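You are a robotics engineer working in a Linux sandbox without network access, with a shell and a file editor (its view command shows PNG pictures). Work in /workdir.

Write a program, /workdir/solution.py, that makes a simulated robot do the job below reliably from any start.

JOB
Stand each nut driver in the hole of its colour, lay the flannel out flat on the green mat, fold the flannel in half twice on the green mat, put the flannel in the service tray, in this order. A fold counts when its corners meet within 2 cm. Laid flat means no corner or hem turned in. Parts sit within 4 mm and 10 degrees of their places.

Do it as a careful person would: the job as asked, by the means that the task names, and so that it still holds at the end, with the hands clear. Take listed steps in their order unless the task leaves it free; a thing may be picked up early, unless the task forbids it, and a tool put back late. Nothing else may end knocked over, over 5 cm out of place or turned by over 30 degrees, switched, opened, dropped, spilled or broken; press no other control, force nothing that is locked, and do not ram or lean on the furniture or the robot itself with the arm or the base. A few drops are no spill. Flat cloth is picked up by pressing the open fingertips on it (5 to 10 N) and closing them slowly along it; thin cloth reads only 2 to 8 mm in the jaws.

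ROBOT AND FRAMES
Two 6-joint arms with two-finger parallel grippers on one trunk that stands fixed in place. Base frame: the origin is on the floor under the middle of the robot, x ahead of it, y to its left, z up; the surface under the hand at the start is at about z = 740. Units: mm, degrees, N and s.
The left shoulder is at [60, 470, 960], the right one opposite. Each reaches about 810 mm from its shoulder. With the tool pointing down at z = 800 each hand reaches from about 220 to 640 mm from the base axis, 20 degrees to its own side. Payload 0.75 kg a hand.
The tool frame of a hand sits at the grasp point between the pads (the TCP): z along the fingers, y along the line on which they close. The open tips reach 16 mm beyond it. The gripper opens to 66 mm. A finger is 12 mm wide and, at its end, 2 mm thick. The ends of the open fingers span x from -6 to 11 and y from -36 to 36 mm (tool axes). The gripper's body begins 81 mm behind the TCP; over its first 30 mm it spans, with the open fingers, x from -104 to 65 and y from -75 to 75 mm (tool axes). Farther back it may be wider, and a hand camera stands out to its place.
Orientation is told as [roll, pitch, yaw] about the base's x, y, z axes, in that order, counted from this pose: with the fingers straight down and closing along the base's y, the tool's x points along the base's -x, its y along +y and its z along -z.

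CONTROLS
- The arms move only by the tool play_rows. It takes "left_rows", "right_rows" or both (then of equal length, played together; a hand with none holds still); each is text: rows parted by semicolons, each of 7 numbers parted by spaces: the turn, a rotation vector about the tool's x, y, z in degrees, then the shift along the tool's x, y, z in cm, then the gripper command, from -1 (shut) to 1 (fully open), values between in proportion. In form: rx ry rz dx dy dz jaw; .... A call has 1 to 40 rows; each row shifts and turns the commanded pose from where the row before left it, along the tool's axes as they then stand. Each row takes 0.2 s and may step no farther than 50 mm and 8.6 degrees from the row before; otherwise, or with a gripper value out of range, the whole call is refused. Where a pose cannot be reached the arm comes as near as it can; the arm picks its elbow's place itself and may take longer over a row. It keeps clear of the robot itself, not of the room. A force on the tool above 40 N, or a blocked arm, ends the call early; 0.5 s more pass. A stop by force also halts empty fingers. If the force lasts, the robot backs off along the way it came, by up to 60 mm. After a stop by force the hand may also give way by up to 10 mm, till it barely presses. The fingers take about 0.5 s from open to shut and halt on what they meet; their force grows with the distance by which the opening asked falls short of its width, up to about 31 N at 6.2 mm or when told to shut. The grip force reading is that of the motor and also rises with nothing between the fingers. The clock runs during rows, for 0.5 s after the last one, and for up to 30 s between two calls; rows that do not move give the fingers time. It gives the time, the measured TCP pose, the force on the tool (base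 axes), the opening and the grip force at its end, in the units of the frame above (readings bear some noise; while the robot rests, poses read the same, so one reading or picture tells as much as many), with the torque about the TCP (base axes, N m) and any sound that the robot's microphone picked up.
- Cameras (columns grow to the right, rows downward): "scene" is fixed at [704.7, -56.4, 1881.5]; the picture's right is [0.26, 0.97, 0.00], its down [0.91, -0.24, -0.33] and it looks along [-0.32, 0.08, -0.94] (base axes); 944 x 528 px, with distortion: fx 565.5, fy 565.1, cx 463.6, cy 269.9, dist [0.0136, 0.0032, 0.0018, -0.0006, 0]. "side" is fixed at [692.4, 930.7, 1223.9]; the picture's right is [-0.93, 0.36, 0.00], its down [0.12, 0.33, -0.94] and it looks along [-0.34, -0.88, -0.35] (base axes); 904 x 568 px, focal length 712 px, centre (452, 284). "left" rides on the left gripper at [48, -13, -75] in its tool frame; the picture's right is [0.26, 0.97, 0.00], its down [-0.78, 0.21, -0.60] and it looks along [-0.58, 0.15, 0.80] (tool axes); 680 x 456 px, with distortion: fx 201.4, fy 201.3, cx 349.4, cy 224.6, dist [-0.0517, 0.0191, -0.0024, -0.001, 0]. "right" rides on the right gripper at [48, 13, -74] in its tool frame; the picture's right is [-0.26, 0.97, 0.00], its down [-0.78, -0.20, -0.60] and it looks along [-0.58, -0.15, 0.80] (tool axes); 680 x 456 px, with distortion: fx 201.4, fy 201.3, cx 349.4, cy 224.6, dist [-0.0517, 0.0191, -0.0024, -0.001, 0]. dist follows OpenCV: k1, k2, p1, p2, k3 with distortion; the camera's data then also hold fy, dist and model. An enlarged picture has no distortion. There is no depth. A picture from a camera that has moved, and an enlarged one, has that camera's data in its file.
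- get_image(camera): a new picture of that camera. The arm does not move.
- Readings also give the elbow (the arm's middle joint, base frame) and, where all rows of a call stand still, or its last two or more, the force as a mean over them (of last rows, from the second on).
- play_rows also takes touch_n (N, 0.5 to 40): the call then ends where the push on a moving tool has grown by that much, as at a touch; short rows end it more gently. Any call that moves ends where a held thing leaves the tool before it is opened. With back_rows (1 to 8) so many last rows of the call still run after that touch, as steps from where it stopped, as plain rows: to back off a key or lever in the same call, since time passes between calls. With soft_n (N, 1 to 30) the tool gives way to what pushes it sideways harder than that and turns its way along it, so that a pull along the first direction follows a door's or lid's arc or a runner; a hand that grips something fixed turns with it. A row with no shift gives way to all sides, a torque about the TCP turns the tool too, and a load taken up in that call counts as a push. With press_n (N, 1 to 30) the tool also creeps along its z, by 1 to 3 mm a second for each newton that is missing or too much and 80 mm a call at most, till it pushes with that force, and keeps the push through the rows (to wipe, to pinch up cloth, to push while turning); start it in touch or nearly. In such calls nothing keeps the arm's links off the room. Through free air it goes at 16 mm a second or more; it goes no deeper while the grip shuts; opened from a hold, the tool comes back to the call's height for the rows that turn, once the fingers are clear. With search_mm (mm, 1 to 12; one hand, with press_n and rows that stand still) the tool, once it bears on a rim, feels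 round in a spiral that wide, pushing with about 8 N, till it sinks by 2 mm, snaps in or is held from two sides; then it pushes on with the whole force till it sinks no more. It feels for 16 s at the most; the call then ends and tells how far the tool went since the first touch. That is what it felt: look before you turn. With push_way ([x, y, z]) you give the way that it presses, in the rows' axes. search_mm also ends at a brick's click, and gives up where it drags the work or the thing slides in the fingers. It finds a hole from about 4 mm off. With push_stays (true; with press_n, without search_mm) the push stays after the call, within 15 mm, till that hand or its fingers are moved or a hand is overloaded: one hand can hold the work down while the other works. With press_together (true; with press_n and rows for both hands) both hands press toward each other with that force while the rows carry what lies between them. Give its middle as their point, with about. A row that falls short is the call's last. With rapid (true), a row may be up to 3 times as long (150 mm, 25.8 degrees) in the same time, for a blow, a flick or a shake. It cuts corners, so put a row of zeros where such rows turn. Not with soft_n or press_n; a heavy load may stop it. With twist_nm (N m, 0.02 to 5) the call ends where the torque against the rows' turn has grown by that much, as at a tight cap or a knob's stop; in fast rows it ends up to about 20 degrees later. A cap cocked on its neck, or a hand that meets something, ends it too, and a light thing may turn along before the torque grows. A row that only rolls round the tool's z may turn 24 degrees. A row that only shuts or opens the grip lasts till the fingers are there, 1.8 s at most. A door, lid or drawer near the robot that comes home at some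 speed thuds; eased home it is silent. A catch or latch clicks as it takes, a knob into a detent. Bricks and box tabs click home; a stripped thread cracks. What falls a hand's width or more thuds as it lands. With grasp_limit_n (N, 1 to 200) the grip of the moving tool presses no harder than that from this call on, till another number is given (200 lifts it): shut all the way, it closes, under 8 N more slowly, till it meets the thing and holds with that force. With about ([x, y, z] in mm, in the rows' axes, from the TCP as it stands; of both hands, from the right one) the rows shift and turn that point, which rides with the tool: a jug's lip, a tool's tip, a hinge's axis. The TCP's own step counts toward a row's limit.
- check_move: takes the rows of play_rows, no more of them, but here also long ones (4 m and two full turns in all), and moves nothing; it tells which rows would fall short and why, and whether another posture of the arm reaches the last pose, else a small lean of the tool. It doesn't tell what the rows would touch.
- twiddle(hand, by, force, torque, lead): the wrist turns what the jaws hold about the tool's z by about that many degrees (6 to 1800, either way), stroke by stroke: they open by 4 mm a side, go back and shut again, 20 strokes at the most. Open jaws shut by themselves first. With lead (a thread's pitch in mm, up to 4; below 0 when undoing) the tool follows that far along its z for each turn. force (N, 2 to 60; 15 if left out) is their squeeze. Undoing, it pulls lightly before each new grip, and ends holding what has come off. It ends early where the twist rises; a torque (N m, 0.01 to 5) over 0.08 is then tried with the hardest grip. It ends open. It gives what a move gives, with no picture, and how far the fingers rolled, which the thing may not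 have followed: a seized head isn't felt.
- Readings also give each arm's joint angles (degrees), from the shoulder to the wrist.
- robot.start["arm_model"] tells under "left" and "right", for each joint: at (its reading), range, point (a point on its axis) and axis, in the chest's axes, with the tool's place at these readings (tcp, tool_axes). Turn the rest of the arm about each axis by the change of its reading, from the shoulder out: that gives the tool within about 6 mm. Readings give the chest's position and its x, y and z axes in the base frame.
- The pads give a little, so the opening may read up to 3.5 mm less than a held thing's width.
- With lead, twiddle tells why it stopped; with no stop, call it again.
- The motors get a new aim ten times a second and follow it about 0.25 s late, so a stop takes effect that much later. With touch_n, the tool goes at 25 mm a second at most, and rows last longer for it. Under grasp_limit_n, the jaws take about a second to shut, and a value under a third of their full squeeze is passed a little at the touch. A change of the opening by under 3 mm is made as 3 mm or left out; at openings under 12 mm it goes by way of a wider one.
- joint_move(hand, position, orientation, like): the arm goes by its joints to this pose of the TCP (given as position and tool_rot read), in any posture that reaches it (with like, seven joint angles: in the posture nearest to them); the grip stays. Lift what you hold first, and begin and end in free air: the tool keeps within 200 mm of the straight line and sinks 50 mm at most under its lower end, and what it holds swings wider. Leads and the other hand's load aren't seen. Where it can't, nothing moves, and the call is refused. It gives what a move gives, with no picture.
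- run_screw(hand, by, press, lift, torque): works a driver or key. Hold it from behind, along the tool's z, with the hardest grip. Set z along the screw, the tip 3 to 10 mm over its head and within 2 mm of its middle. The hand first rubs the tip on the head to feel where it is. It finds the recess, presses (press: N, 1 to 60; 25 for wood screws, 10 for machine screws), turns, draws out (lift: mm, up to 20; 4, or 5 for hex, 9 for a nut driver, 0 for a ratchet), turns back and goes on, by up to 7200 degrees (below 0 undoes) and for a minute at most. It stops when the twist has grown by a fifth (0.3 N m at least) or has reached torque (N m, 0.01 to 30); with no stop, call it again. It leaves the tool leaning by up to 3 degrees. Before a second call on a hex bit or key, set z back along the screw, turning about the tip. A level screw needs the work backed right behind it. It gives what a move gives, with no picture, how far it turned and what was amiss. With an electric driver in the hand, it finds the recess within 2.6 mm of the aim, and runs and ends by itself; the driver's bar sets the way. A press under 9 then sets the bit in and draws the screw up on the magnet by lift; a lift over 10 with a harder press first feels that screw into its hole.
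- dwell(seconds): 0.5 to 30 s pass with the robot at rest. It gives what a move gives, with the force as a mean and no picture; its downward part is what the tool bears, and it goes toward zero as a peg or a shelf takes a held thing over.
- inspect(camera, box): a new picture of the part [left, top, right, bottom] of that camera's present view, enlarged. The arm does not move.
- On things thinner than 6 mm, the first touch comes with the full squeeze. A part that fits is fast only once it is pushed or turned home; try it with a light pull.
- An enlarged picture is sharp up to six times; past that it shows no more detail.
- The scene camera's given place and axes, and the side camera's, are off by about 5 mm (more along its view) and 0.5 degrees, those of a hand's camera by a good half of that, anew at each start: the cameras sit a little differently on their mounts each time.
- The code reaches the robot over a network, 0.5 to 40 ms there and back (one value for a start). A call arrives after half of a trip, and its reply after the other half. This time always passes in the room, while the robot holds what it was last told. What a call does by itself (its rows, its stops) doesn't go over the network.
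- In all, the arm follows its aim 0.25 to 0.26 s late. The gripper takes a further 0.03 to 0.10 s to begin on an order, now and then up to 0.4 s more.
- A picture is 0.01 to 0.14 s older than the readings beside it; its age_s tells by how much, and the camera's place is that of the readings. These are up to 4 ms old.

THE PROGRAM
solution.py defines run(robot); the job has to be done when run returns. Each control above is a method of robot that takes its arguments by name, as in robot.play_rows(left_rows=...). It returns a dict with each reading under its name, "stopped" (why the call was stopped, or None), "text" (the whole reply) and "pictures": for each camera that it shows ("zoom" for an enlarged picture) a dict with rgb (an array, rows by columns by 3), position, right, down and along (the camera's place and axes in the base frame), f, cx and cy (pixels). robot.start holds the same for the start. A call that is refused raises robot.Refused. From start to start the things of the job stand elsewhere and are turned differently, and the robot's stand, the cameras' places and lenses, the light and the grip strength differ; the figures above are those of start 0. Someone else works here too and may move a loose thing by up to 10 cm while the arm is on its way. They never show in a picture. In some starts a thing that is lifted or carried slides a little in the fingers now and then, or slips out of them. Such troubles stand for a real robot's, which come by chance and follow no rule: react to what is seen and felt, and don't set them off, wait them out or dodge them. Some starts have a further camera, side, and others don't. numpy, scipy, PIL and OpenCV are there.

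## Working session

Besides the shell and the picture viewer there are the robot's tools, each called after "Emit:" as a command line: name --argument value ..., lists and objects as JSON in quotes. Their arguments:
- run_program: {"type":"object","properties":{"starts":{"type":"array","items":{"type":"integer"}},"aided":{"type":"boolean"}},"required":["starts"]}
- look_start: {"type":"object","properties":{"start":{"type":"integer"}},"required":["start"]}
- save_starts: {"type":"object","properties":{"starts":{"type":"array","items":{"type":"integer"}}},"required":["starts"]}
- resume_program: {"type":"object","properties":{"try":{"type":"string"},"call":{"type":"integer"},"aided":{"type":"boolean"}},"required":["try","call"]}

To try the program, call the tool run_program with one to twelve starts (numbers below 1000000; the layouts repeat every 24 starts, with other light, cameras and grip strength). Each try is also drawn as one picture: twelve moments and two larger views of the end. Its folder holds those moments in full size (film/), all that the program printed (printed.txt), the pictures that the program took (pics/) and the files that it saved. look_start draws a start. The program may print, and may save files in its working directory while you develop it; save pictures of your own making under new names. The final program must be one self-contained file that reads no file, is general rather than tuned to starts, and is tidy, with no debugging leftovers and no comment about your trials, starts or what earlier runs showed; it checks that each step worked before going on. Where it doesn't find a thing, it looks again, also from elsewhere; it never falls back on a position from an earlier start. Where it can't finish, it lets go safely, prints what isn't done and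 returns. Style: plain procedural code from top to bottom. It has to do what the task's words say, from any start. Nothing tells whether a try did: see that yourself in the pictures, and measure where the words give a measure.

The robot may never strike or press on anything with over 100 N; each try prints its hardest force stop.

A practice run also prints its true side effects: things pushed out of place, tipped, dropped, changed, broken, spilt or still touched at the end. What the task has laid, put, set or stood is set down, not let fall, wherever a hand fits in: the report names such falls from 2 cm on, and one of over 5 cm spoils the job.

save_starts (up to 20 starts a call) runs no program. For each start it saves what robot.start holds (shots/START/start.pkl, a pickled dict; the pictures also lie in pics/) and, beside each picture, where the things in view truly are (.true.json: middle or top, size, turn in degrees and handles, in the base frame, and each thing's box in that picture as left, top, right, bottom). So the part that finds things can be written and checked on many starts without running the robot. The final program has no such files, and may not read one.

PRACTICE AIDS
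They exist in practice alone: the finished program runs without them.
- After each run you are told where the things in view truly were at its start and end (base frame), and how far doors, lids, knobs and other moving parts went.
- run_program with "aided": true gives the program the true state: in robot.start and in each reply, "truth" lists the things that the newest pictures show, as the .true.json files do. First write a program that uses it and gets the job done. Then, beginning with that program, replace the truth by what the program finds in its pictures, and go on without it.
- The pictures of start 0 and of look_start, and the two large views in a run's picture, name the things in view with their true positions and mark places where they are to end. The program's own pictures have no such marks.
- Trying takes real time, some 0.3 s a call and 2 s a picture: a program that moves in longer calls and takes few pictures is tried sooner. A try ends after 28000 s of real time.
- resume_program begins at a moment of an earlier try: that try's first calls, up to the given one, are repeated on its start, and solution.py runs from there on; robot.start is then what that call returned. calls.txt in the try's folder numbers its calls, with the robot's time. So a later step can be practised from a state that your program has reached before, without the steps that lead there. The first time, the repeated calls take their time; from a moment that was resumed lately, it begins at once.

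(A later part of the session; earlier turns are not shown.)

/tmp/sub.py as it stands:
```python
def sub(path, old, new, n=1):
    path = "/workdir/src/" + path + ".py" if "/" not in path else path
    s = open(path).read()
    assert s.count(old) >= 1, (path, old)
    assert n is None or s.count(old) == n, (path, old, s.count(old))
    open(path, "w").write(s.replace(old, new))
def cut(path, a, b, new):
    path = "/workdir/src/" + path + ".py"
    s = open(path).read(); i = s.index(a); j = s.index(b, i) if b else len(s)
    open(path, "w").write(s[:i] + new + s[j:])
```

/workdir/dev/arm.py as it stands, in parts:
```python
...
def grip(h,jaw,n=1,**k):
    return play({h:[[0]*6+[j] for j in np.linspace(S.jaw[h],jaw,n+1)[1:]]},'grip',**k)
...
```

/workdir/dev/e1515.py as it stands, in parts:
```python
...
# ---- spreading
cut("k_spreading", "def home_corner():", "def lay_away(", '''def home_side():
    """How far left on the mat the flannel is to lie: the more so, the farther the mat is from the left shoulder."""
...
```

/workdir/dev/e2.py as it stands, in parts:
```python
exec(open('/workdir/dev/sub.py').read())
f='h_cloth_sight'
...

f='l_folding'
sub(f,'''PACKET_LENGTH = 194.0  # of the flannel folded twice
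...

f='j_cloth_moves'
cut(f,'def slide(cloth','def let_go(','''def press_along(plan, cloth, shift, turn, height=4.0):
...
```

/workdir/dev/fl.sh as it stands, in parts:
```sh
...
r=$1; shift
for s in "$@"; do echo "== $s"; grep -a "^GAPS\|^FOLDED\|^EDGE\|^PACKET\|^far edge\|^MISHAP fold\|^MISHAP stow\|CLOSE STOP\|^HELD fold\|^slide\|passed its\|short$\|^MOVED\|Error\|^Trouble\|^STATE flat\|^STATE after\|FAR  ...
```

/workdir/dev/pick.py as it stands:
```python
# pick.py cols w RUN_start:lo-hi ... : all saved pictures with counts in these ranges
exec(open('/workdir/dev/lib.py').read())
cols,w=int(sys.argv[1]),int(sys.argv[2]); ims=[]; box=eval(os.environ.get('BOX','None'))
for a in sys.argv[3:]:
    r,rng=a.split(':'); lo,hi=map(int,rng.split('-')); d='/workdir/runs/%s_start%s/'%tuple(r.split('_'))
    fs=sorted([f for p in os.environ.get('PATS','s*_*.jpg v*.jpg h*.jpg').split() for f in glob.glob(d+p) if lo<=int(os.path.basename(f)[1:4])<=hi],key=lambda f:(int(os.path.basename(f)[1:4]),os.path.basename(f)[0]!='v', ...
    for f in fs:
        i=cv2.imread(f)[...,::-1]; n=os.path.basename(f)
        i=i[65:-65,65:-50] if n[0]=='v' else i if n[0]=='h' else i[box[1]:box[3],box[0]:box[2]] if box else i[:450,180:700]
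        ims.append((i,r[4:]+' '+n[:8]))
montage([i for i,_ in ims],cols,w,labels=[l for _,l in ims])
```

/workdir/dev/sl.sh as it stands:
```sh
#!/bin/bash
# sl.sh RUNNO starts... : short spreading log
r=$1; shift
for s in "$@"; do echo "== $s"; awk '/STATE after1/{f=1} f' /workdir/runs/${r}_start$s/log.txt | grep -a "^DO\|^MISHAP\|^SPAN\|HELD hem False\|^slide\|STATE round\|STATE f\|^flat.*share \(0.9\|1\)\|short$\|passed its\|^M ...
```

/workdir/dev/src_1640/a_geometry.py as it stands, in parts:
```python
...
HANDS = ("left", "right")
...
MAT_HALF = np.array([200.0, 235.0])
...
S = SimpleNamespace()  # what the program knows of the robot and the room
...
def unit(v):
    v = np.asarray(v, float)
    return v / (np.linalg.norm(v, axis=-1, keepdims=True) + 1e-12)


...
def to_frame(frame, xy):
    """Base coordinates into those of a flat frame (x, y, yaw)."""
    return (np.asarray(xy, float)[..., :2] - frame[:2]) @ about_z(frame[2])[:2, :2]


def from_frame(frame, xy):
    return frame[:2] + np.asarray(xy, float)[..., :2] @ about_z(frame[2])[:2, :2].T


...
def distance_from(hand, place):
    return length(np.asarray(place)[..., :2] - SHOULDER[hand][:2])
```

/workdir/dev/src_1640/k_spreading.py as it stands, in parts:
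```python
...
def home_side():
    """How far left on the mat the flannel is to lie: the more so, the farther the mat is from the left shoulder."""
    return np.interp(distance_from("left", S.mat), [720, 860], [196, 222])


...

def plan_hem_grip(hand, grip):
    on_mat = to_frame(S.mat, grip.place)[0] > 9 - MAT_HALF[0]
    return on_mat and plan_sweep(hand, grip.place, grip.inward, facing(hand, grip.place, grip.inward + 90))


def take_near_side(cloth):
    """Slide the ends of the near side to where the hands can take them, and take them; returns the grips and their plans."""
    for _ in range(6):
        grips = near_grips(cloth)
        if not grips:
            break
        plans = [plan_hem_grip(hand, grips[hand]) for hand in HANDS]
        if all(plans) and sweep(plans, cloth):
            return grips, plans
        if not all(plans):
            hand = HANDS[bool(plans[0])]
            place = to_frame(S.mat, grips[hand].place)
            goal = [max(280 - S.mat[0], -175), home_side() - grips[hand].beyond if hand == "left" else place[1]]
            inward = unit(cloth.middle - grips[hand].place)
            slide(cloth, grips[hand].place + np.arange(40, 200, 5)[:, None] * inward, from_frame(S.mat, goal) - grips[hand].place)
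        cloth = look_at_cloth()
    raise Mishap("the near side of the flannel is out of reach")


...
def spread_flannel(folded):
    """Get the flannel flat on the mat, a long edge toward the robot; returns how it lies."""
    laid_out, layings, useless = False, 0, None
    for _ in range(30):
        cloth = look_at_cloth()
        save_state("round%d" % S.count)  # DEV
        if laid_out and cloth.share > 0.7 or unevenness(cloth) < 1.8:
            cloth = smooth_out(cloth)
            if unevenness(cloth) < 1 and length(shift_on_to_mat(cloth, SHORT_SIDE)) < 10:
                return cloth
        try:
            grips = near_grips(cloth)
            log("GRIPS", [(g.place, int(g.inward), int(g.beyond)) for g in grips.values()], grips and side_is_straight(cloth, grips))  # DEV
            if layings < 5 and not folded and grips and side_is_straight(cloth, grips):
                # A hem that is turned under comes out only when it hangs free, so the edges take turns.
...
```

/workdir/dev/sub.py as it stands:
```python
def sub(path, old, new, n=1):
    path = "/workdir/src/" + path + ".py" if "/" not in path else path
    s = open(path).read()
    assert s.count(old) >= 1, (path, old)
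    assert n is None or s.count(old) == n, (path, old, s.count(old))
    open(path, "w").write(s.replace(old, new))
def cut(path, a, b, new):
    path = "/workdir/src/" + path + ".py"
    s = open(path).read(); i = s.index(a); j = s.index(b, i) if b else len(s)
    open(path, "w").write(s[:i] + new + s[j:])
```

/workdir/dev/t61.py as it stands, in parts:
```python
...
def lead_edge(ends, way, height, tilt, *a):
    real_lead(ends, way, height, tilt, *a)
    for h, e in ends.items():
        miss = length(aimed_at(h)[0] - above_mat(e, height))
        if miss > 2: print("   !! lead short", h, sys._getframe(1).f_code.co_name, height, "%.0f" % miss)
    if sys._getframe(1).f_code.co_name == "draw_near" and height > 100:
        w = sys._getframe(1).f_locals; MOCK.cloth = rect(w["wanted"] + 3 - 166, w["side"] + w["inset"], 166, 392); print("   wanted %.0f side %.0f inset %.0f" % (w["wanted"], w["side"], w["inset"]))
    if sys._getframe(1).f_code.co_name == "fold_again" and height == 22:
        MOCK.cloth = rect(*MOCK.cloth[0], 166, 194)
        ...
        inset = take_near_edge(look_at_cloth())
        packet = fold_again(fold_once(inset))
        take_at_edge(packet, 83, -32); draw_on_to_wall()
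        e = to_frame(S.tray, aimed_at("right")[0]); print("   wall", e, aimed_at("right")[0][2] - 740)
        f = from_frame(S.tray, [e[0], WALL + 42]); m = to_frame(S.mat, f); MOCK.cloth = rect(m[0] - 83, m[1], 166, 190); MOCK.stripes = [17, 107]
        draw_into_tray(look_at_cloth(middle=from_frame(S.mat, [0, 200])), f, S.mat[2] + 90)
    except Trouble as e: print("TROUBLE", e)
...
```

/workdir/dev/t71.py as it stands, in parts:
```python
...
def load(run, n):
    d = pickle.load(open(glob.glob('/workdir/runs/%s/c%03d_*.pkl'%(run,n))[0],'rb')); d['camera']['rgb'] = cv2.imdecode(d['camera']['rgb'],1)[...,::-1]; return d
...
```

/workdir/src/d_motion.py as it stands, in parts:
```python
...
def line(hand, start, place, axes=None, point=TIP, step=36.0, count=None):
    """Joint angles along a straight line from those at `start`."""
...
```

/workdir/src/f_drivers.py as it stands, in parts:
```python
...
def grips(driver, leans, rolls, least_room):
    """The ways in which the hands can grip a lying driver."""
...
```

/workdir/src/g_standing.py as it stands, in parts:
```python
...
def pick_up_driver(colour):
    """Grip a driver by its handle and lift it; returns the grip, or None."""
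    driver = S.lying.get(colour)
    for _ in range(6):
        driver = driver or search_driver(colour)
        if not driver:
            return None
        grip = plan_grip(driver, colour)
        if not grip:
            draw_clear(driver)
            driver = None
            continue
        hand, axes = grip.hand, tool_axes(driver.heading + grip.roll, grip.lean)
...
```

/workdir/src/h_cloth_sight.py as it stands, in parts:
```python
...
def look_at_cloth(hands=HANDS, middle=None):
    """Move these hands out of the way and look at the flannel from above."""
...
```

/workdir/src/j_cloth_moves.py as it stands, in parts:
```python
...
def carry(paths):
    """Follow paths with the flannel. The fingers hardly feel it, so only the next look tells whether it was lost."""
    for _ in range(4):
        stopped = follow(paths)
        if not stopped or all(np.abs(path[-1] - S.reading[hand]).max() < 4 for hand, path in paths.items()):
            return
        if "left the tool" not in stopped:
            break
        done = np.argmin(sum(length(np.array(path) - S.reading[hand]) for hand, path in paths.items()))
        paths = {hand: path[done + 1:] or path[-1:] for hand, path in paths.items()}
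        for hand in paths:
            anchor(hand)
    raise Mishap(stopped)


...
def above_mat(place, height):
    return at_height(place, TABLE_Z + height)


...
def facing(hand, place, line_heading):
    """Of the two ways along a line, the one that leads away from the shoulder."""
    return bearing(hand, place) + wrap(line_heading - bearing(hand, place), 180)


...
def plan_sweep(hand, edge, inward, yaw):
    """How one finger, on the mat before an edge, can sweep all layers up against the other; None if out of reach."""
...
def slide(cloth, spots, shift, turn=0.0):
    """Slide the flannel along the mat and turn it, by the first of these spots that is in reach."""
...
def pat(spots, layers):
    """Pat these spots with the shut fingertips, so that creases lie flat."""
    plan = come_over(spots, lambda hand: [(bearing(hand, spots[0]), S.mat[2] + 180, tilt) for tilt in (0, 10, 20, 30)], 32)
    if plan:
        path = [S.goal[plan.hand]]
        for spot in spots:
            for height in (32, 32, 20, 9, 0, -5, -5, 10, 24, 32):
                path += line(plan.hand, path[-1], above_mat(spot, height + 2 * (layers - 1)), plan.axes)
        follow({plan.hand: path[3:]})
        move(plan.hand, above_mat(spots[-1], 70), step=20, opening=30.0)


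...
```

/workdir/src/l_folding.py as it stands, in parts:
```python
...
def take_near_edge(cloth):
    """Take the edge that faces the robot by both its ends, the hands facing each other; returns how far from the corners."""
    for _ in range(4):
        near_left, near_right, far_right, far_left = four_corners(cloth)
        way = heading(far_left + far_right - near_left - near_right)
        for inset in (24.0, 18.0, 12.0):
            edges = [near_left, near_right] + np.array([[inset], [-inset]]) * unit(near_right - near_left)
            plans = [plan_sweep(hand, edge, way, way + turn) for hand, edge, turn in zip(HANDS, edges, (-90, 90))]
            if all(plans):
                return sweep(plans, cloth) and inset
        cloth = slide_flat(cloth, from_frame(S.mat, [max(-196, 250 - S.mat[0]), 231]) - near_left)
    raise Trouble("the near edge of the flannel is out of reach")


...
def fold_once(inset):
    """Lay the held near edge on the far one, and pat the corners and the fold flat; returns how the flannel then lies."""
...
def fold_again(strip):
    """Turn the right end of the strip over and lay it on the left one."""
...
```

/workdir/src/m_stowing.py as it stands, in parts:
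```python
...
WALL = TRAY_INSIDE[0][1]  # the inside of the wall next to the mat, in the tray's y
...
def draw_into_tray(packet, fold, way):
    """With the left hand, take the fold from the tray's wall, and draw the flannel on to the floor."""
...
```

View /workdir/dev/v.jpg

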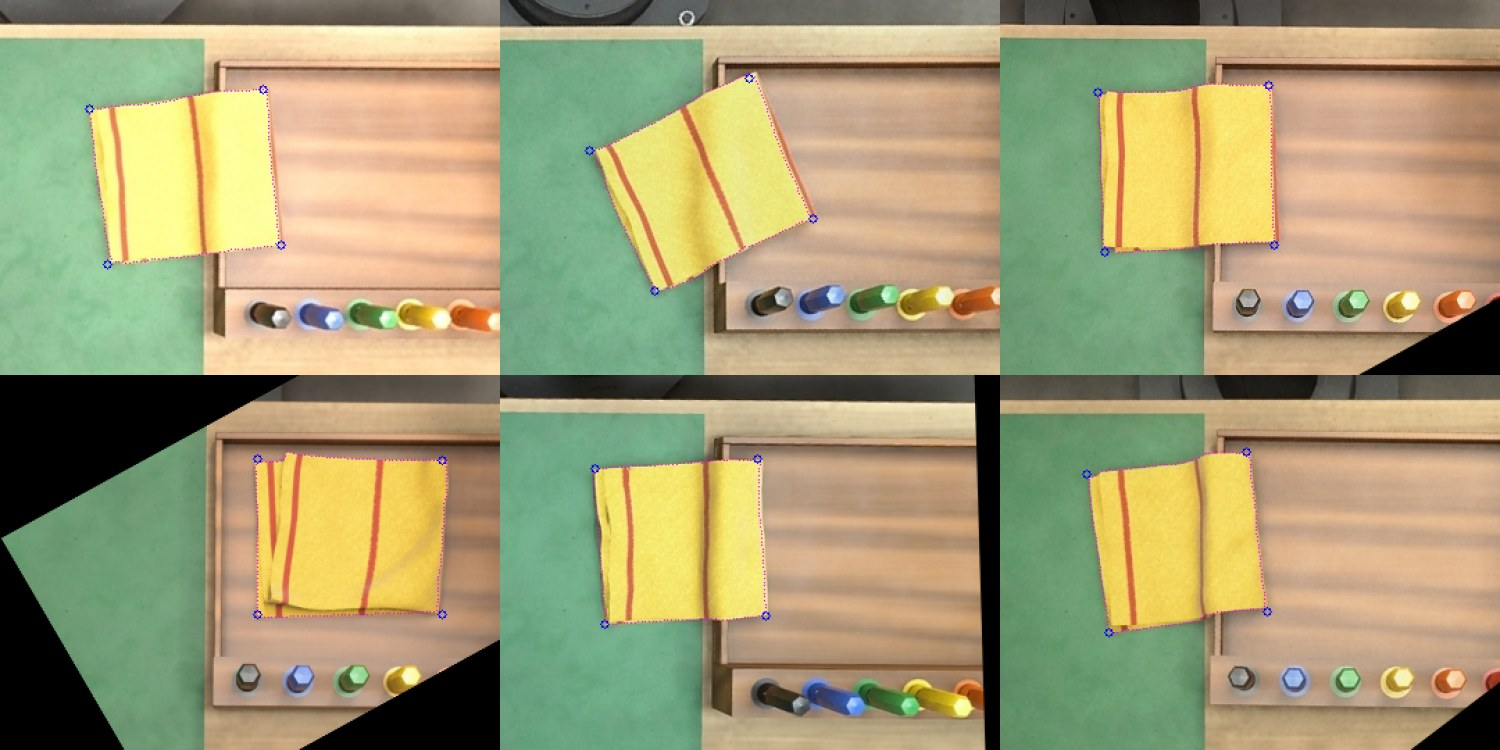

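```bash
cd /workdir; bash dev/sl.sh 105 101 103 106 107 108 109 110 111 114 116 | sed 's/\[\([0-9-]*\) \([0-9-]*\) \([0-9-]*\) \([0-9-]*\)\] d/(\1,\2,\3,\4)d/g' | cut -c1-1500
```

```text
== 101
#33@276;open_up;short@346;SPAN 380;#51@375;open_up;SPAN 341;#62@462;lay_out;SPAN 363;LAY OUT far 142 near -202 short 0;#64@530;slide[51 -0];(-0,-0,-2,-0)d2 [ 9 10 10 8] 1.016;STATE flat t 550.0;slide[17 -0];STATE fold1 t 686.0;slide[ -0 -104];STATE fold2 t 781.0;slide[ -0 -210];slide[ -20 -246];
== 103
#28@266;open_up;HELD hem False 0 lean 135;SPAN 364;#70@414;lay_out;slide[-134 -18];slide[36 0];slide[18 13];slide[21 0];SPAN 347;LAY OUT far 124 near -220 short 0;#80@544;slide[96 0];lay_away;SPAN 348;#84@608;lay_out;SPAN 346;LAY OUT far 128 near -216 short 0;#86@661;slide[78 0];(10,-3,1,11)d4 [ 9 10 10 7] 0.994;STATE flat t 680.2;slide[13 0 ];STATE fold1 t 820.9;slide[ 0 -106];STATE fold2 t 891.1;slide[ 0 -224];
== 106
#36@317;open_up;#68@444;open_up;SPAN 340;#96@556;lay_out;slide[ 6 -36];slide[12 4];slide[-2 -6];slide[ 4 -2];slide[-2 -4 ];slide[ 3 -2];MISHAP the near side of the flannel is out of reach;#109@643;lay_away;slide[ 0 -0];slide[-3 -3];slide[ 0 -3];slide[ 0 -2];slide[ 1 -1];MISHAP the near side of the flannel is out of reach;#122@729;lay_away;slide[ 0 -1];slide[2 0];slide[-1 -2];slide[ 1 -0];slide[-2 -3];slide[ 0 -2];MISHAP the near side of the flannel is out of reach;#135@810;lay_away;slide[ 0 -1];slide[ 1 -0];slide[-0 -1];slide[ 1 -1];slide[-0 -1];slide[3 1];MISHAP the near side of the flannel is out of reach;#148@893;lay_away;slide[-3 -2];slide[ 0 -1];slide[1 0];slide[-1 -1];MISHAP the near side of the flannel is out of reach;#161@975;open_up;SPAN 369;#184@1078;open_up;SPAN 348;#191@1154;lay_away;slide[-34 57];slide[-4 -1];slide[2 0];SPAN 361;#199@1256;lay_out;slide[-29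 -4 ];slide[5 1];slide[-2 -1];slide[0 0];slide[-2 -1];slide[2 1];MISHAP the near side of the flannel is out of reach;#212@1338;lay_out;SPAN 342;LAY OUT far 32 near -280 short 32;#214@1403;lay_away;slide[41 3];slide[ 40 -11 ];slide[ 39 -16];slide[ 42 -22];slide[ 3 -20];slide[ 5 -13];MISHAP the near side of the flannel is out of reach;#227@1490;open_up;short@1515;SPAN 329;
== 107
#29@277;open_up;SPAN 369;#35@347;lay_out;SPAN 367;LAY OUT far 142 near -202 short 0;#37@412;slide[68 0];[ 5 6 -2 -0] d6 [ 9 10 10 9] 1.005;STATE flat t 427.9;STATE fold1 t 554.1;slide[ 1 -104];STATE fold2 t 642.2;MISHAP fold the corners of a fold do not meet;#59@647;open_up;#89@754;open_up;SPAN 316;#95@819;open_up;SPAN 315;#101@890;open_up;SPAN 335;#113@968;open_up;SPAN 344;#142@1082;lay_out;slide[33 58];slide[29 0 ];SPAN 361;LAY OUT far 140 near -204 short 0;#148@1178;slide[90 0];[ 5 27 16 35] d8 [ 9 9 0 10 ] 0.911;lay_away;SPAN 361;#152@1243;lay_out;SPAN 346;LAY OUT far 140 near -204 short 0;
== 108
#30@283;open_up;#60@391;open_up;short@443;SPAN 345;#66@473;open_up;short@523;SPAN 317;#75@549;lay_out;SPAN 365;LAY OUT far 142 near -202 short 0;#77@602;slide[62 0];[ 9 10 -1 -0] d10 [ 8 10 10 9] 0.999;[ 9 16 -4 -0] d13 [ 9 10 10 8] 0.998;[ 6 14 -4 -1] d13 [ 9 10 10 9] 0.999;STATE flat t 675.2;STATE fold1 t 800.8;slide[ 0 -87];STATE fold2 t 917.6;MISHAP fold the corners of a fold do not meet;#103@923;open_up;SPAN 362;#117@1053;lay_out;slide[-147 41];SPAN 344;LAY OUT far 142 near -202 short 0;#121@1124;slide[94 0];(23,16,-6,37)d5 [ 8 4 10 8] 0.921;lay_away;SPAN 326;#125@1190;lay_out;SPAN 362;LAY OUT far 142 near -202 short 0;#127@1252;slide[62 0];[ 4 5 -1 -0] d4 [ 9 10 10 9] 1.005;STATE flat t 1269.1;slide[17 0];STATE fold1 t 1417.3;slide[ 0 -91];
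== 109
#34@275;open_up;SPAN 303;#60@421;lay_away;slide[35 -0];SPAN 253;#64@486;lay_out;SPAN 364;LAY OUT far 142 near -202 short 0;#66@547;slide[65 -0];[ 8 -0 0 -5] d5 [ 9 10 10 8] 1.009;STATE flat t 564.8;slide[13 -0];FORCE@696;;STATE fold1 t 702.5;slide[ -0 -82 ];STATE fold2 t 782.1;slide[ -1 -195];slide[102 12];slide[102 13];slide[102 13 ];
== 110
#37@298;open_up;SPAN 339;#58@401;lay_out;slide[-130 -32];SPAN 355;LAY OUT far 183 near -161 short 0;#62@479;slide[40 0];slide[13 0 ];slide[-15 -0 ];(-1,5,6,4)d3 [ 9 9 10 8] 1.000;STATE flat t 533.8;slide[15 40];STATE fold1 t 670.6;slide[ 5 -102];STATE fold2 t 756.3;MISHAP fold the corners of a fold do not meet;#88@762;open_up;#120@895;open_up;SPAN 353;#130@970;open_up;SPAN 341;#154@1074;lay_away;SPAN 290;#156@1130;lay_out;SPAN 359;LAY OUT far 183 near -161 short 0;#158@1177;slide[51 0];(11,1,2,-2)d6 [ 7 10 9 9] 0.997;STATE flat t 1196.3;slide[ 7 41];STATE fold1 t 1346.2;slide[ 8 -104];
== 111
#36@280;open_up;#66@385;open_up;SPAN 285;#83@477;lay_away;SPAN 248;#85@530;lay_away;SPAN 294;#87@585;lay_out;SPAN 351;LAY OUT far 142 near -202 short 0;#89@652;slide[50 -0 ];(8,1,2,0)d4 [10 7 8 10 ] 1.001;STATE flat t 670.6;slide[11 -0 ];STATE fold1 t 815.0;slide[ -0 -89];STATE fold2 t 897.8;MISHAP fold the corners of a fold do not meet;#111@903;open_up;SPAN 362;#133@1004;open_up;SPAN 336;#143@1083;open_up;SPAN 349;#154@1161;lay_out;SPAN 348;LAY OUT far 142 near -202 short 0;#156@1215;slide[88 -0];[ 4 7 -1 0] d3 [10 8 5 10 ] 1.001;[ 5 7 -2 0] d3 [ 9 8 5 10 ] 1.001;[ 1 5 0 -0] d4 [10 8 5 10 ] 1.005;STATE flat t 1270.8;
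== 114
#34@284;open_up;#64@391;open_up;SPAN 351;#82@480;lay_out;SPAN 363;LAY OUT far 124 near -220 short 0;#84@553;slide[87 -0];[ 3 -2 2 4] d3 [10 10 9 10 ] 1.008;STATE flat t 570.1;slide[12 -0];STATE fold1 t 707.8;slide[ -1 -106];STATE fold2 t 801.2;MISHAP fold the corners of a fold do not meet;#108@806;open_up;SPAN 304;#118@875;open_up;SPAN 343;#146@990;lay_out;SPAN 360;LAY OUT far 124 near -220 short 0;#148@1045;slide[85 -1];[ 0 -1 -1 2] d4 [10 10 9 10 ] 1.009;STATE flat t 1064.6;slide[19 -0];slide[12 -0];STATE fold1 t 1214.6;slide[ -0 -102];STATE fold2 t 1292.2;slide[ -1 -198];
== 116
#35@301;open_up;#65@403;open_up;SPAN 330;#81@486;open_up;#118@599;open_up;SPAN 318;#136@693;lay_away;slide[-117 47];slide[43 0];SPAN 291;#142@783;lay_out;SPAN 333;LAY OUT far 142 near -202 short 0;#144@850;slide[66 0];(21,-1,4,23)d3 [5 7 9 3] 0.994;[ 8 -0 4 27] d2 [10 7 9 3] 0.991;FORCE@903;;[ 0 6 4 19] d2 [10 4 9 3] 1.004;lay_away;SPAN 356;#150@967;lay_out;SPAN 362;LAY OUT far 142 near -202 short 0;#152@1020;slide[63 0];(15,11,-0,7)d3 [7 8 5 8] 1.001;(12,5,-1,4)d4 [8 8 5 7] 1.002;FORCE@1074;;(5,2,4,8)d4 [10 9 6 6] 1.006;STATE flat t 1084.6;FORCE@1195;;STATE fold1 t 1206.6;slide[ 0 -89];STATE fold2 t 1279.4;slide[ 0 -201];
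```

```bash
cd /workdir && grep -a "^GRIPS\|^slide\|^DO\|STATE round" runs/105_start106/log.txt | sed 's/array//g; s/np.float64//g' | cut -c1-150 | sed -n '5,22p;52,90p'; PATS='v*.jpg' python3 dev/pick.py 7 270 105_106:96-98 105_106:109-109 105_106:191-191 105_106:199-201 105_106:212-227
```

```text
GRIPS [] {}
DO open_up
STATE round96 t 556.2
GRIPS [(([ 310.5, -152.9]), -2, 33), (([ 297. , -500.7]), -2, 24)] True
DO lay_out
slide [  6.5 -36.8] 0.0 ('right', ([ 351.1, -221.8]), 0)
slide [12.4  4.4] 0.0 ('right', ([ 355.1, -257.8]), 0)
slide [-2.9 -6.5] 0.0 ('right', ([ 369.8, -260. ]), 0)
slide [ 4.9 -2.1] 0.0 ('right', ([ 365.7, -262.5]), 0)
slide [-2.5 -4. ] 0.0 ('right', ([ 370.3, -262.2]), 0)
slide [ 3.5 -2.8] 0.0 ('right', ([ 366.8, -262.8]), 0)
STATE round109 t 643.7
GRIPS [(([ 316.3, -188. ]), 7, 31), (([ 297. , -495.7]), -4, 26)] True
DO lay_away
slide [ 0.7 -0.2] 0.0 ('right', ([ 369.6, -266.7]), 0)
slide [-3.  -3.6] 0.0 ('right', ([ 373.9, -268.3]), 0)
slide [ 0.5 -3.2] 0.0 ('right', ([ 369. , -264.3]), 0)
slide [ 0.5 -2.5] 0.0 ('right', ([ 369.4, -265.3]), 0)
STATE round161 t 975.8
GRIPS [(([ 318. , -187.8]), 9, 33), (([ 297. , -494.2]), -4, 27)] True
DO open_up
STATE round184 t 1078.7
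GRIPS [] {}
DO open_up
STATE round191 t 1154.8
GRIPS [(([ 351. , -239.3]), 10, 25), (([ 408.6, -511.2]), 13, 70)] True
DO lay_away
slide [-34.   57.2] 0.0 ('right', ([ 405.1, -291.3]), 0)
slide [-4.  -1.2] 0.0 ('right', ([ 369.8, -235.8]), 0)
slide [2.  0.5] 0.0 ('right', ([ 367.5, -238.5]), 0)
STATE round199 t 1256.2
GRIPS [(([ 346.5, -170.6]), -2, 18), (([ 352.5, -520. ]), 4, 23)] True
DO lay_out
slide [-29.5  -4. ] 0.0 ('right', ([ 388.5, -244.5]), 0)
slide [5.  1.4] 0.0 ('right', ([ 360.4, -247. ]), 0)
slide [-2.5 -1.4] 0.0 ('right', ([ 367.9, -247.7]), 0)
slide [0.5 0.6] 0.0 ('right', ([ 363.5, -245.7]), 0)
slide [-2.5 -1.9] 0.0 ('right', ([ 368. , -247.7]), 0)
slide [2.  1.8] 0.0 ('right', ([ 362.7, -247.2]), 0)
STATE round212 t 1338.0
GRIPS [(([ 319.5, -172.3]), 5, 17), (([ 348.1, -520.4]), 7, 26)] True
DO lay_out
STATE round214 t 1403.5
GRIPS [(([ 275.5, -180.2]), 3, 20), (([ 277.6, -522.8]), 0, 25)] True
DO lay_away
slide [41.5  3.1] 0.0 ('right', ([ 319.7, -246.9]), 0)
slide [ 40.3 -11. ] 0.0 ('right', ([ 322.3, -237. ]), 0)
slide [ 39. -16.] 0.0 ('right', ([ 319. , -226.5]), 0)
slide [ 42.8 -22.4] 0.0 ('right', ([ 307.6, -209. ]), 0)
slide [  3.7 -20.8] 0.0 ('right', ([ 337.8, -214.8]), 0)
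slide [  5.2 -13.2] 0.0 ('right', ([ 335.3, -216.3]), 0)
STATE round227 t 1490.4
GRIPS [(([ 312.3, -162. ]), -23, 17), (([ 276.1, -499.3]), 0, 27)] False
DO open_up
```

View /workdir/dev/v.jpg

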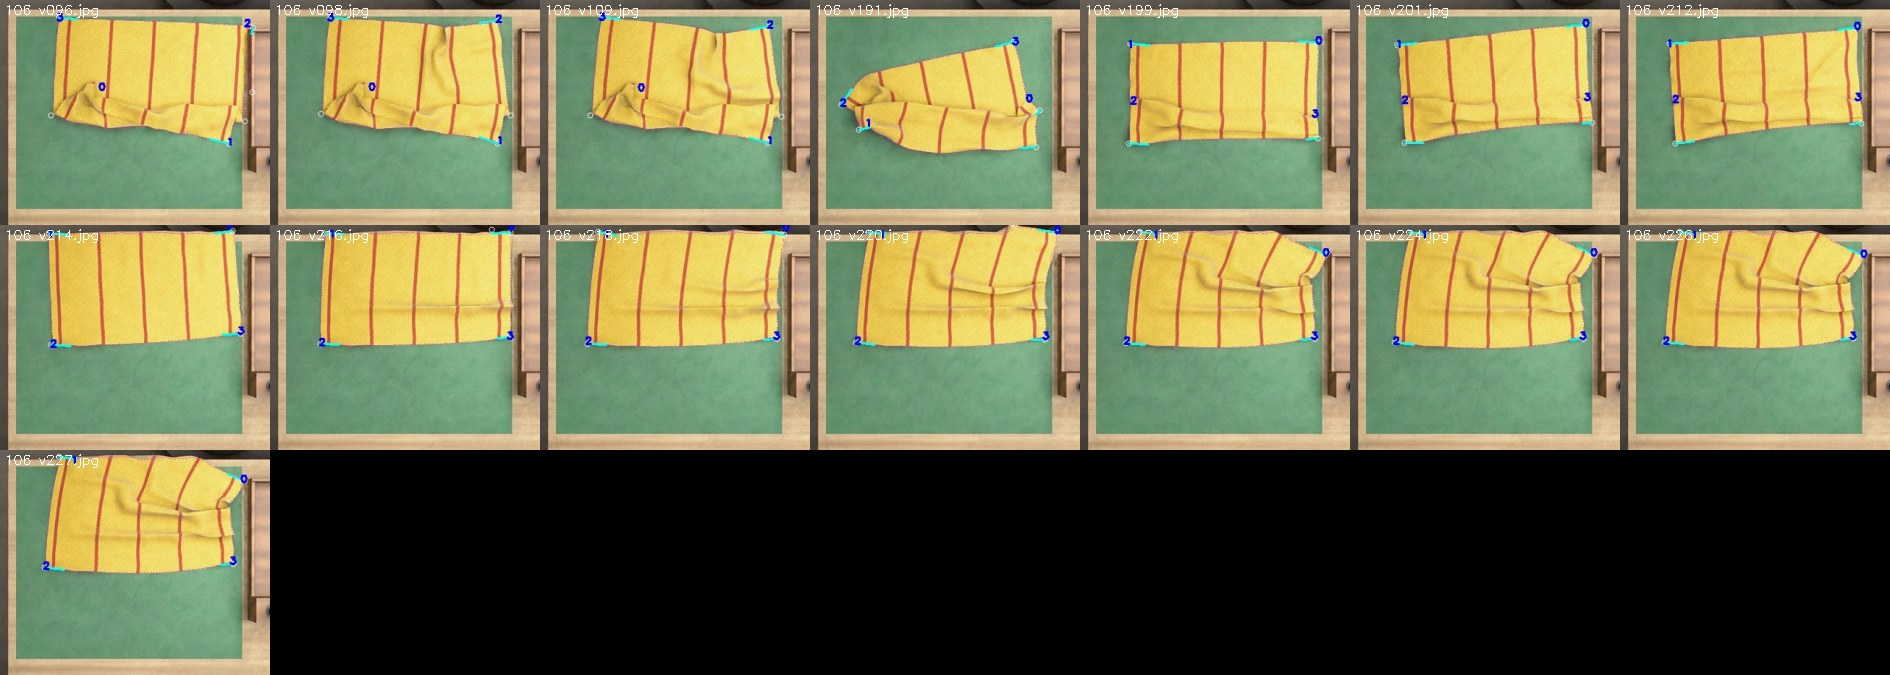

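```bash
cd /workdir && cat > dev/t78.py <<'E'
exec(open('/workdir/dev/lib.py').read())
log=lambda *a:None
for r in sys.argv[1:]:
    vars(S).update(pickle.load(open('/workdir/runs/%s/after1.pkl'%r,'rb'))); S.misses=dict(left=0,right=0); print(r,S.mat,home_side(),S.model['left'])
    ys=range(170,232,5); print('     ',*['%3d'%y for y in ys])
    for inward in (0,12,-12):
      for x in (-190,-180,-170,-160):
        row=[]
        for y in ys:
            g=SimpleNamespace(place=from_frame(S.mat,[x,y]),inward=inward); p=plan_hem_grip('left',g); row.append('%3d'%p.lean if p else '  .')
        print(x,'',*row,' in',inward)
E
python3 dev/t78.py 105_start106 105_start107; ls -d runs/*start10 runs/*start58 runs/*start82
```

```text
105_start106 [ 492.  -378.5   -0. ] 222.0 [-1.6  0.3 -0.9  4.7  0.7 -2.6  0.9 -0.9  5.9  0.1  0.8]
      170 175 180 185 190 195 200 205 210 215 220 225 230
-190    .   .   .   .   .   .   .   .  40  36   .   .   .  in 0
-180    .   .   .   .   .   .   .   .   .  40   .   .   .  in 0
-170    .   .   .   .   .   .   .   .   .   .   .   .   .  in 0
-160    .   .   .   .   .   .   .   .   .   .   .   .   .  in 0
-190    .   .   .   .  40  40  36   .   .   .   .   .   .  in 12
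-180    .   .   .   .   .  40  40   .   .   .   .   .   .  in 12
-170    .   .   .   .   .   .  40   .   .   .   .   .   .  in 12
-160    .   .   .   .   .   .   .   .   .   .   .   .   .  in 12
-190    .   .   .   .   .   .   .   .   .   .   .   .   .  in -12
-180    .   .   .   .   .   .   .   .   .   .   .   .   .  in -12
-170    .   .   .   .   .   .   .   .   .   .   .   .   .  in -12
-160    .   .   .   .   .   .   .   .   .   .   .   .   .  in -12
105_start107 [ 441.9 -329.1    0. ] 222.0 [-0.1 -0.6 -0.1  0.2  0.8 -5.7  2.6 -1.4 -2.8  0.2  0.4]
      170 175 180 185 190 195 200 205 210 215 220 225 230
-190   28  24  24  20  20  20  16  16  16  12  12   8   8  in 0
-180   28  24  24  24  20  20  20  16  16  12  12  12   8  in 0
-170   28  28  24  24  24  20  20  16  16  16  12  12   .  in 0
-160   32  28  28  24  24  24  20  20  16  16  16  12   .  in 0
-190    .  20  20  20  16  16  16  12  12   .   .   .   .  in 12
-180   24  24  20  20  16  16  16  12  12   .   .   .   .  in 12
-170   24  24  20  20  20  16  16  16  12   .   .   .   .  in 12
-160   28  24  24  20  20  20  16  16  16   .   .   .   .  in 12
-190   32  32  28  28  24  24  20  20  16  16  16  12  12  in -12
-180   36  32  32  28  28  24  24  20  20  16  16  16  12  in -12
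-170   36  36  32  32  28  28  24  24  20  20  16  16  12  in -12
-160   40  36  36  32  32  28  28  24  24  20  20  16   .  in -12
runs/008_start10
runs/010_start10
runs/025_start10
runs/026_start10
runs/030_start10
runs/031_start10
runs/048_start10
runs/049_start10
runs/091_start58
runs/093_start82
```

```bash
cd /workdir && cat > dev/e3.py <<'E'
exec(open('/workdir/dev/sub.py').read())
f='k_spreading'
cut(f,'def plan_hem_grip','def take_near_side','''def plan_hem_grip(hand, grip):
    """How to sweep up an edge that lies on the mat, a little askew if the reach needs that; None if out of reach."""
    if to_frame(S.mat, grip.place)[0] < 9 - MAT_HALF[0]:
        return None
    ways = grip.inward + np.array([0, 8, 16, 24, -10])
    return next(filter(None, (plan_sweep(hand, grip.place, way, facing(hand, grip.place, way + 90)) for way in ways)), None)


def handy_place(hand, grip):
    """Where a spot on the near side of the flannel has to lie for a hand to take it."""
    x, y = max(280 - S.mat[0], -181), to_frame(S.mat, grip.place)[1]
    if hand == "left":
        y = min(home_side() - grip.beyond, 200)
        while y < 199 and distance_from(hand, from_frame(S.mat, [x, y])) > 670:
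            y += 2
    return from_frame(S.mat, [x, y])


''')
sub(f,'''            place = to_frame(S.mat, grips[hand].place)
            goal = [max(280 - S.mat[0], -175), home_side() - grips[hand].beyond if hand == "left" else place[1]]
            inward = unit(cloth.middle - grips[hand].place)
            slide(cloth, grips[hand].place + np.arange(40, 200, 5)[:, None] * inward, from_frame(S.mat, goal) - grips[hand].place)
''','''            place = grips[hand].place
            slide(cloth, place + np.arange(40, 200, 5)[:, None] * unit(cloth.middle - place), handy_place(hand, grips[hand]) - place)
''')
sub(f,"if laid_out and cloth.share > 0.7 or","if laid_out and cloth.share > 0.6 or")
f='l_folding'
sub(f,'''        for inset in (24.0, 18.0, 12.0):
            edges = [near_left, near_right] + np.array([[inset], [-inset]]) * unit(near_right - near_left)
            plans = [plan_sweep(hand, edge, way, way + turn) for hand, edge, turn in zip(HANDS, edges, (-90, 90))]
''','''        for inset, skew in itertools.product((24.0, 18.0, 12.0), (0, 6, 12)):
            step = inset * unit(near_right - near_left)
            plans = [plan_sweep("left", near_left + step, way + skew, way + skew - 90),
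                     plan_sweep("right", near_right - step, way, way + 90)]
''')
sub(f,"[max(-196, 250 - S.mat[0]), 231]","[max(-194, 250 - S.mat[0]), 226]")
sub(f,'''    for _ in range(4):
        near_left, near_right''','''    for _ in range(6):
        near_left, near_right''')
f='j_cloth_moves'
sub(f,'''            for height in (32, 32, 20, 9, 0, -5, -5, 10, 24, 32):
                path += line(plan.hand, path[-1], above_mat(spot, height + 2 * (layers - 1)), plan.axes)
''','''            low = np.interp(distance_from(plan.hand, spot), [260, 450], [0, -5])  # the arm is stiffer near its shoulder
            for height in (32, 32, 20, 10, low + 5, low, low, 10, 24, 32):
                path += line(plan.hand, path[-1], above_mat(spot, height + 2 * (layers - 1)), plan.axes)
''')
E
python3 dev/e3.py; head -22 src/a_geometry.py; cat dev/mock.py; python3 dev/t78.py 105_start106 | head -6; grep -a -B3 "passed its" runs/105_start1{09,16}/log.txt | cut -c1-220
```

```text
"""Stand six nut drivers in their holes, then spread, fold and stow a flannel.

Units are mm, degrees and N in the robot's base frame. A pose is a pair (position, axes).
"""
import re
import time, pickle  # DEV
from types import SimpleNamespace

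import cv2
import numpy as np
from scipy import ndimage
from scipy.optimize import least_squares
from scipy.spatial import ConvexHull
from scipy.spatial.transform import Rotation

HANDS = ("left", "right")
UP = np.array([0.0, 0.0, 1.0])
FINGERS_DOWN = np.diag([-1.0, 1.0, -1.0])

# The arms.
SHOULDER = {"left": np.array([60.0, 470.0, 960.0]), "right": np.array([60.0, -470.0, 960.0])}
JOINT_SIGN = {"left": np.array([-1, 1, 1, -1, 1, -1]), "right": np.ones(6)}
# kinematic mock: MOCK.cloth = corners (near-left, near-right, far-right, far-left) in mat frame
exec(open('/workdir/dev/lib.py').read())
os.makedirs('/tmp/mock', exist_ok=True); os.chdir('/tmp/mock')
MOCK = SimpleNamespace(cloth=None, verbose=False, stripes=[17, 107, 197, 287, 377], w=3.0, rows=0)
def mock_state(mat=None, path='/workdir/runs/093_start76/flat.pkl'):
    vars(S).update(pickle.load(open(path, 'rb'))); S.cap = 1e9; S.robot = None
    if mat is not None:
        d = np.r_[np.array(mat, float) - S.mat[:2], 0]; S.mat = S.mat + d; S.tray = S.tray + d
        S.holes = {k: v + d[:2] for k, v in S.holes.items()}
    MOCK.rows = 0
def log(*a):
    if MOCK.verbose: print(*a)
def play(commands, openings, **options):
    for hand, path in commands.items():
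        qs = np.array([S.reading[hand]] + list(path)); jump = np.abs(np.diff(qs, axis=0)).max()
        low = min(headroom(hand, q, ground=TABLE_Z - 100) for q in qs[1:])
        if jump > 25 or qs[:, 2].min() < 28 or low < 0 or (qs < JOINT_LOW + .2).any() or (qs > JOINT_HIGH - .2).any():
            print("   !!", hand, sys._getframe(2).f_code.co_name, sys._getframe(3).f_code.co_name, "jump %.0f q3 %.0f room %.0f" % (jump, qs[:, 2].min(), low), qs[-1])
        S.reading[hand] = path[-1] - S.lead[hand]; S.opening[hand] = openings[hand][-1]; S.last[hand + "_width"] = max(S.opening[hand], MOCK.w); S.last[hand + "_grasp_force"] = 25
    MOCK.rows += len(path) + 2.5
    gap = arms_apart("left", S.reading["left"])
    if gap < 5: print("   !! arms apart %.0f" % gap, sys._getframe(2).f_code.co_name)
    return None
def go_by_joints(hand, q): S.adrift[hand] = False; return True
def take_close_up(name, points):
    cam = dict(camera_at("scene")); k = 2
    cam = dict(cam, f=cam["f"] * k, cx=cam["cx"] * k, cy=cam["cy"] * k); cam.pop("dist", None); cam.pop("fy", None); cam.pop("model", None)
    im = np.full((528 * k, 944 * k, 3), 90, np.uint8); px = lambda p, z=TABLE_Z + 3: (project(cam, at_height(p, z)) * 16).astype(np.int32)
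    cv2.fillPoly(im, [px(mat_corners()[:, :2])], (110, 175, 120), shift=4)
    c = from_frame(S.mat, np.array(MOCK.cloth, float)); cv2.fillPoly(im, [px(c)], (240, 205, 50), shift=4)
    u = unit(c[1] - c[0])
    for s in MOCK.stripes:
        if s < length(c[1] - c[0]): cv2.fillPoly(im, [px(np.array([c[0] + (s - 3) * u, c[0] + (s + 3) * u, c[3] + (s + 3) * u, c[3] + (s - 3) * u]))], (200, 70, 50), shift=4)
    cam["rgb"] = im; return cam
for n in "describe gaps tipsnap snap topsnap zsnap corner_snaps save_state true4 record".split(): globals()[n] = lambda *a, **k: None
def rect(x0, y0, dx, dy, turn=0):
    return np.array([x0, y0]) + from_frame(np.array([0, 0, turn]), np.array([[0, 0], [0, -dy], [dx, -dy], [dx, 0]], float))
LAYOUTS = {0: (440, -128), 1: (490, -178), 2: (440, -328), 3: (490, -78), 5: (540, -178), 6: (440, -228), 7: (590, -178), 10: (490, -378), 14: (390, 22), 18: (490, -278), 20: (440, -278)}
105_start106 [ 492.  -378.5   -0. ] 222.0 [-1.6  0.3 -0.9  4.7  0.7 -2.6  0.9 -0.9  5.9  0.1  0.8]
      170 175 180 185 190 195 200 205 210 215 220 225 230
-190    .   .  40  40  40  40  40  36  40  36   .   .   .  in 0
-180    .   .   .  40  40  40  40  40   .  40   .   .   .  in 0
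-170    .   .   .   .   .  40   .  40   .   .   .   .   .  in 0
-160    .   .   .   .   .   .   .   .   .   .   .   .   .  in 0
runs/105_start109/log.txt-[1114  679.4] n19  | l [249.9 468.2 993.6] e[-0.1 -1.8  3.6] q[  0 -31 128   2  84  -2] F[ 5 -1  2] w30.0 g0 
runs/105_start109/log.txt-[1116  682.3] n11  | r [ 269.3 -131.9  771.8] e[-1.1  1.3 -0.2] q[ 58  27 108   2  43   5] F[1 1 2] w0.0 g26 
runs/105_start109/log.txt-[1135  691.1] n78  | r [ 274.4 -252.7  773.6] e[ 1.1 66.5 -0.4] q[ 45  15 130   2  33  -8] F[ 2  4 -5] w0.0 g26 
runs/105_start109/log.txt:[1146  696.6] n78  | r [ 274.1 -301.3  745.7] e[  0.8  17.9 -28.3] q[ 38  17 138   2  24 -15] F[0 0 6] w0.0 g25 stopped in row 26 (right hand): the force on the tool passed its limit at 40 N (th
runs/105_start109/log.txt:      TEXT right joints allow a turn about the tool's z of: [190.0, -160.0] stops so far: 1, the hardest at 40 N stopped in row 26 (right hand): the force on the tool passed its limit at 40 N (t
--
runs/105_start116/log.txt-come over 4 [-159.8 -134.7] ('right', 0)
runs/105_start116/log.txt-[1862  900.8] n9  | r [ 286.1 -416.   774.7] e[ 2.3 -0.2  2.7] q[ 13   6 145   3  29   1] F[ 2 -2  2] w0.0 g25 
runs/105_start116/log.txt-[1863  901.5] n1  | r [ 284.8 -416.   772.1] e[ 1.  -0.2  0.1] q[ 13   6 145   3  29   1] F[ 2 -1  3] w0.0 g25 
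runs/105_start116/log.txt:[1866  903.3] n38  | r [ 285.  -415.3  742.2] e[ 18.2  17.5 -29.8] q[ 13  14 146   3  22   1] F[-1  0  6] w0.0 g25 stopped in row 6 (right hand): the force on the tool passed its limit at 42 N (
runs/105_start116/log.txt:      TEXT right joints allow a turn about the tool's z of: [170.0, -170.0] stops so far: 1, the hardest at 42 N stopped in row 6 (right hand): the force on the tool passed its limit at 42 N (th
--
runs/105_start116/log.txt-come over 4 [-146.2 -149.8] ('right', 0)
runs/105_start116/log.txt-[2227 1071.8] n9  | r [ 300.6 -430.6  774.4] e[3.2 0.1 2.4] q[  8   7 143   3  30   1] F[ 2 -1  3] w0.0 g26 
runs/105_start116/log.txt-[2228 1072.5] n1  | r [ 297.9 -431.3  771.5] e[ 0.5 -0.5 -0.5] q[  8   8 143   3  30   1] F[ 2 -1  2] w0.0 g26 
runs/105_start116/log.txt:[2230 1074.2] n38  | r [ 299.4 -430.8  742.1] e[ 19.   16.9 -29.9] q[  8  15 143   3  23   1] F[-2  0  4] w0.0 g26 stopped in row 6 (right hand): the force on the tool passed its limit at 40 N (
runs/105_start116/log.txt:      TEXT right joints allow a turn about the tool's z of: [170.0, -170.0] stops so far: 2, the hardest at 42 N stopped in row 6 (right hand): the force on the tool passed its limit at 40 N (th
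--
runs/105_start116/log.txt-come over 8 [-173.    10.6] ('right', 0)
runs/105_start116/log.txt-[2415 1183.5] n11  | r [ 271.  -269.6  771.1] e[ 0.7  0.8 -0.9] q[ 43  14 133   2  34   2] F[2 1 2] w0.0 g26 
runs/105_start116/log.txt-[2432 1192.1] n78  | r [ 270.9 -391.1  775.7] e[ 4.1 65.3  1.7] q[ 20   5 147   3  29 -21] F[ 6  4 -4] w0.0 g26 
runs/105_start116/log.txt:[2439 1195.7] n78  | r [ 267.4 -417.9  742.5] e[  0.5  38.5 -31.5] q[ 14  12 149   3  20 -28] F[-1  0  6] w0.0 g25 stopped in row 16 (right hand): the force on the tool passed its limit at 42 N 
runs/105_start116/log.txt:      TEXT right joints allow a turn about the tool's z of: [180.0, -120.0] stops so far: 3, the hardest at 42 N stopped in row 16 (right hand): the force on the tool passed its limit at 42 N (t
```

```bash
cd /workdir && python3 - <<'E'
exec(open('/workdir/dev/sub.py').read())
sub('a_geometry','import re\n','import itertools\nimport re\n')
sub('j_cloth_moves','[260, 450], [0, -5])','[240, 450], [1, -5])')
f='/workdir/dev/t61.py'
sub(f,'== "fold_again" and height == 22','== "turn_over" and height == 22')
sub(f,"packet = fold_again(fold_once(inset))","fold_marks = lambda tip, way: np.full(3, np.nan); fold_again(fold_once(inset)); packet = look_at_cloth()")
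sub(f,"WALL + 42]); m","e[1] + 45]); m")
sub(f,"        draw_into_tray(","        (draw_into_tray if e[1] < WALL else slide_into_tray)(")
E
time python3 dev/t61.py 0 10 14 7 3 2>&1 | cut -c1-220
```

```text
layout 0
   wanted -30 side 173 inset 24
   over 2 ('r', 0)   over 2 ('l', 0)   over 4 ('l', 0)   over 4 ('r', 0)   over 8 ('r', 0)   over 2 ('r', 0)   over 4 ('l', 12)   wall [-155. -107.] 92.00007067231115
   !! right travel park jump 5 q3 23 room 208 [ -1.2 -32.1 128.8   1.9  81.5   0.4]
   rows s 252.6
layout 10
   wanted -74 side 197 inset 24
   over 2 ('r', 0)   over 2 ('r', 0)   over 4 ('r', 8)   !! right pat pat_corner jump 5 q3 84 room -7 [35.9 37.2 84.   1.7 47.3  0.8]
   over 4 ('r', 0)   over 8 ('r', 0)   over 2 ('r', 0)   over 4 ('r', 0)   wall [-155. -107.] 91.99986770201338
   rows s 243.8
layout 14
   wanted 6 side 185 inset 24
   over 2 ('r', 0)   over 2 ('l', 0)   over 4 ('l', 0)   over 4 ('r', 0)   over 8 ('r', 0)   !! right travel park jump 7 q3 22 room 221 [ -1.2 -32.1 128.8   1.6  81.5  -0. ]
   over 2 ('l', 0)   over 4 ('l', 0)   !! right carry glide jump 14 q3 35 room -7 [  71.    67.3   43.     0.     4.6 -106.3]
   wall [-171.8 -170. ] 120.56015093937799
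   !! left move take_jutting_end jump 2 q3 137 room -6 [ -3.6  28.8 137.4 -88.1  59.2  81.3]
   !! left take_jutting_end draw_into_tray jump 2 q3 138 room -9 [  0.8  29.6 137.6 -84.5  60.2  82.2]
   !! left carry lead_edge jump 4 q3 136 room -30 [ 11.   18.9 135.8 -62.8  54.   66.9]
   !! left carry lead_edge jump 3 q3 131 room -29 [ 24.7  16.5 131.3 -42.7  54.5  60.9]
   rows s 251.4
layout 7
   wanted -30 side 185 inset 24
   over 2 ('r', 0)   over 2 ('l', 28)   over 4 ('l', 28)   over 4 ('r', 0)   over 8 ('r', 0)   over 2 ('r', 4)   over 4 ('r', 16)   wall [-155. -107.] 92.00013201637296
   rows s 232.8
layout 3
   wanted -30 side 173 inset 24
   over 2 ('r', 0)   over 2 ('l', 0)   over 4 ('l', 0)   over 4 ('r', 0)   over 8 ('r', 0)   over 2 ('r', 0)   !! right travel park jump 7 q3 20 room 206 [ -1.2 -32.1 128.8   1.9  80.8   0.4]
   over 4 ('l', 12)   wall [-160.6 -128. ] 101.52016017788105
   rows s 241.7
real	0m18.264s
user	0m15.670s
sys	0m1.080s
```

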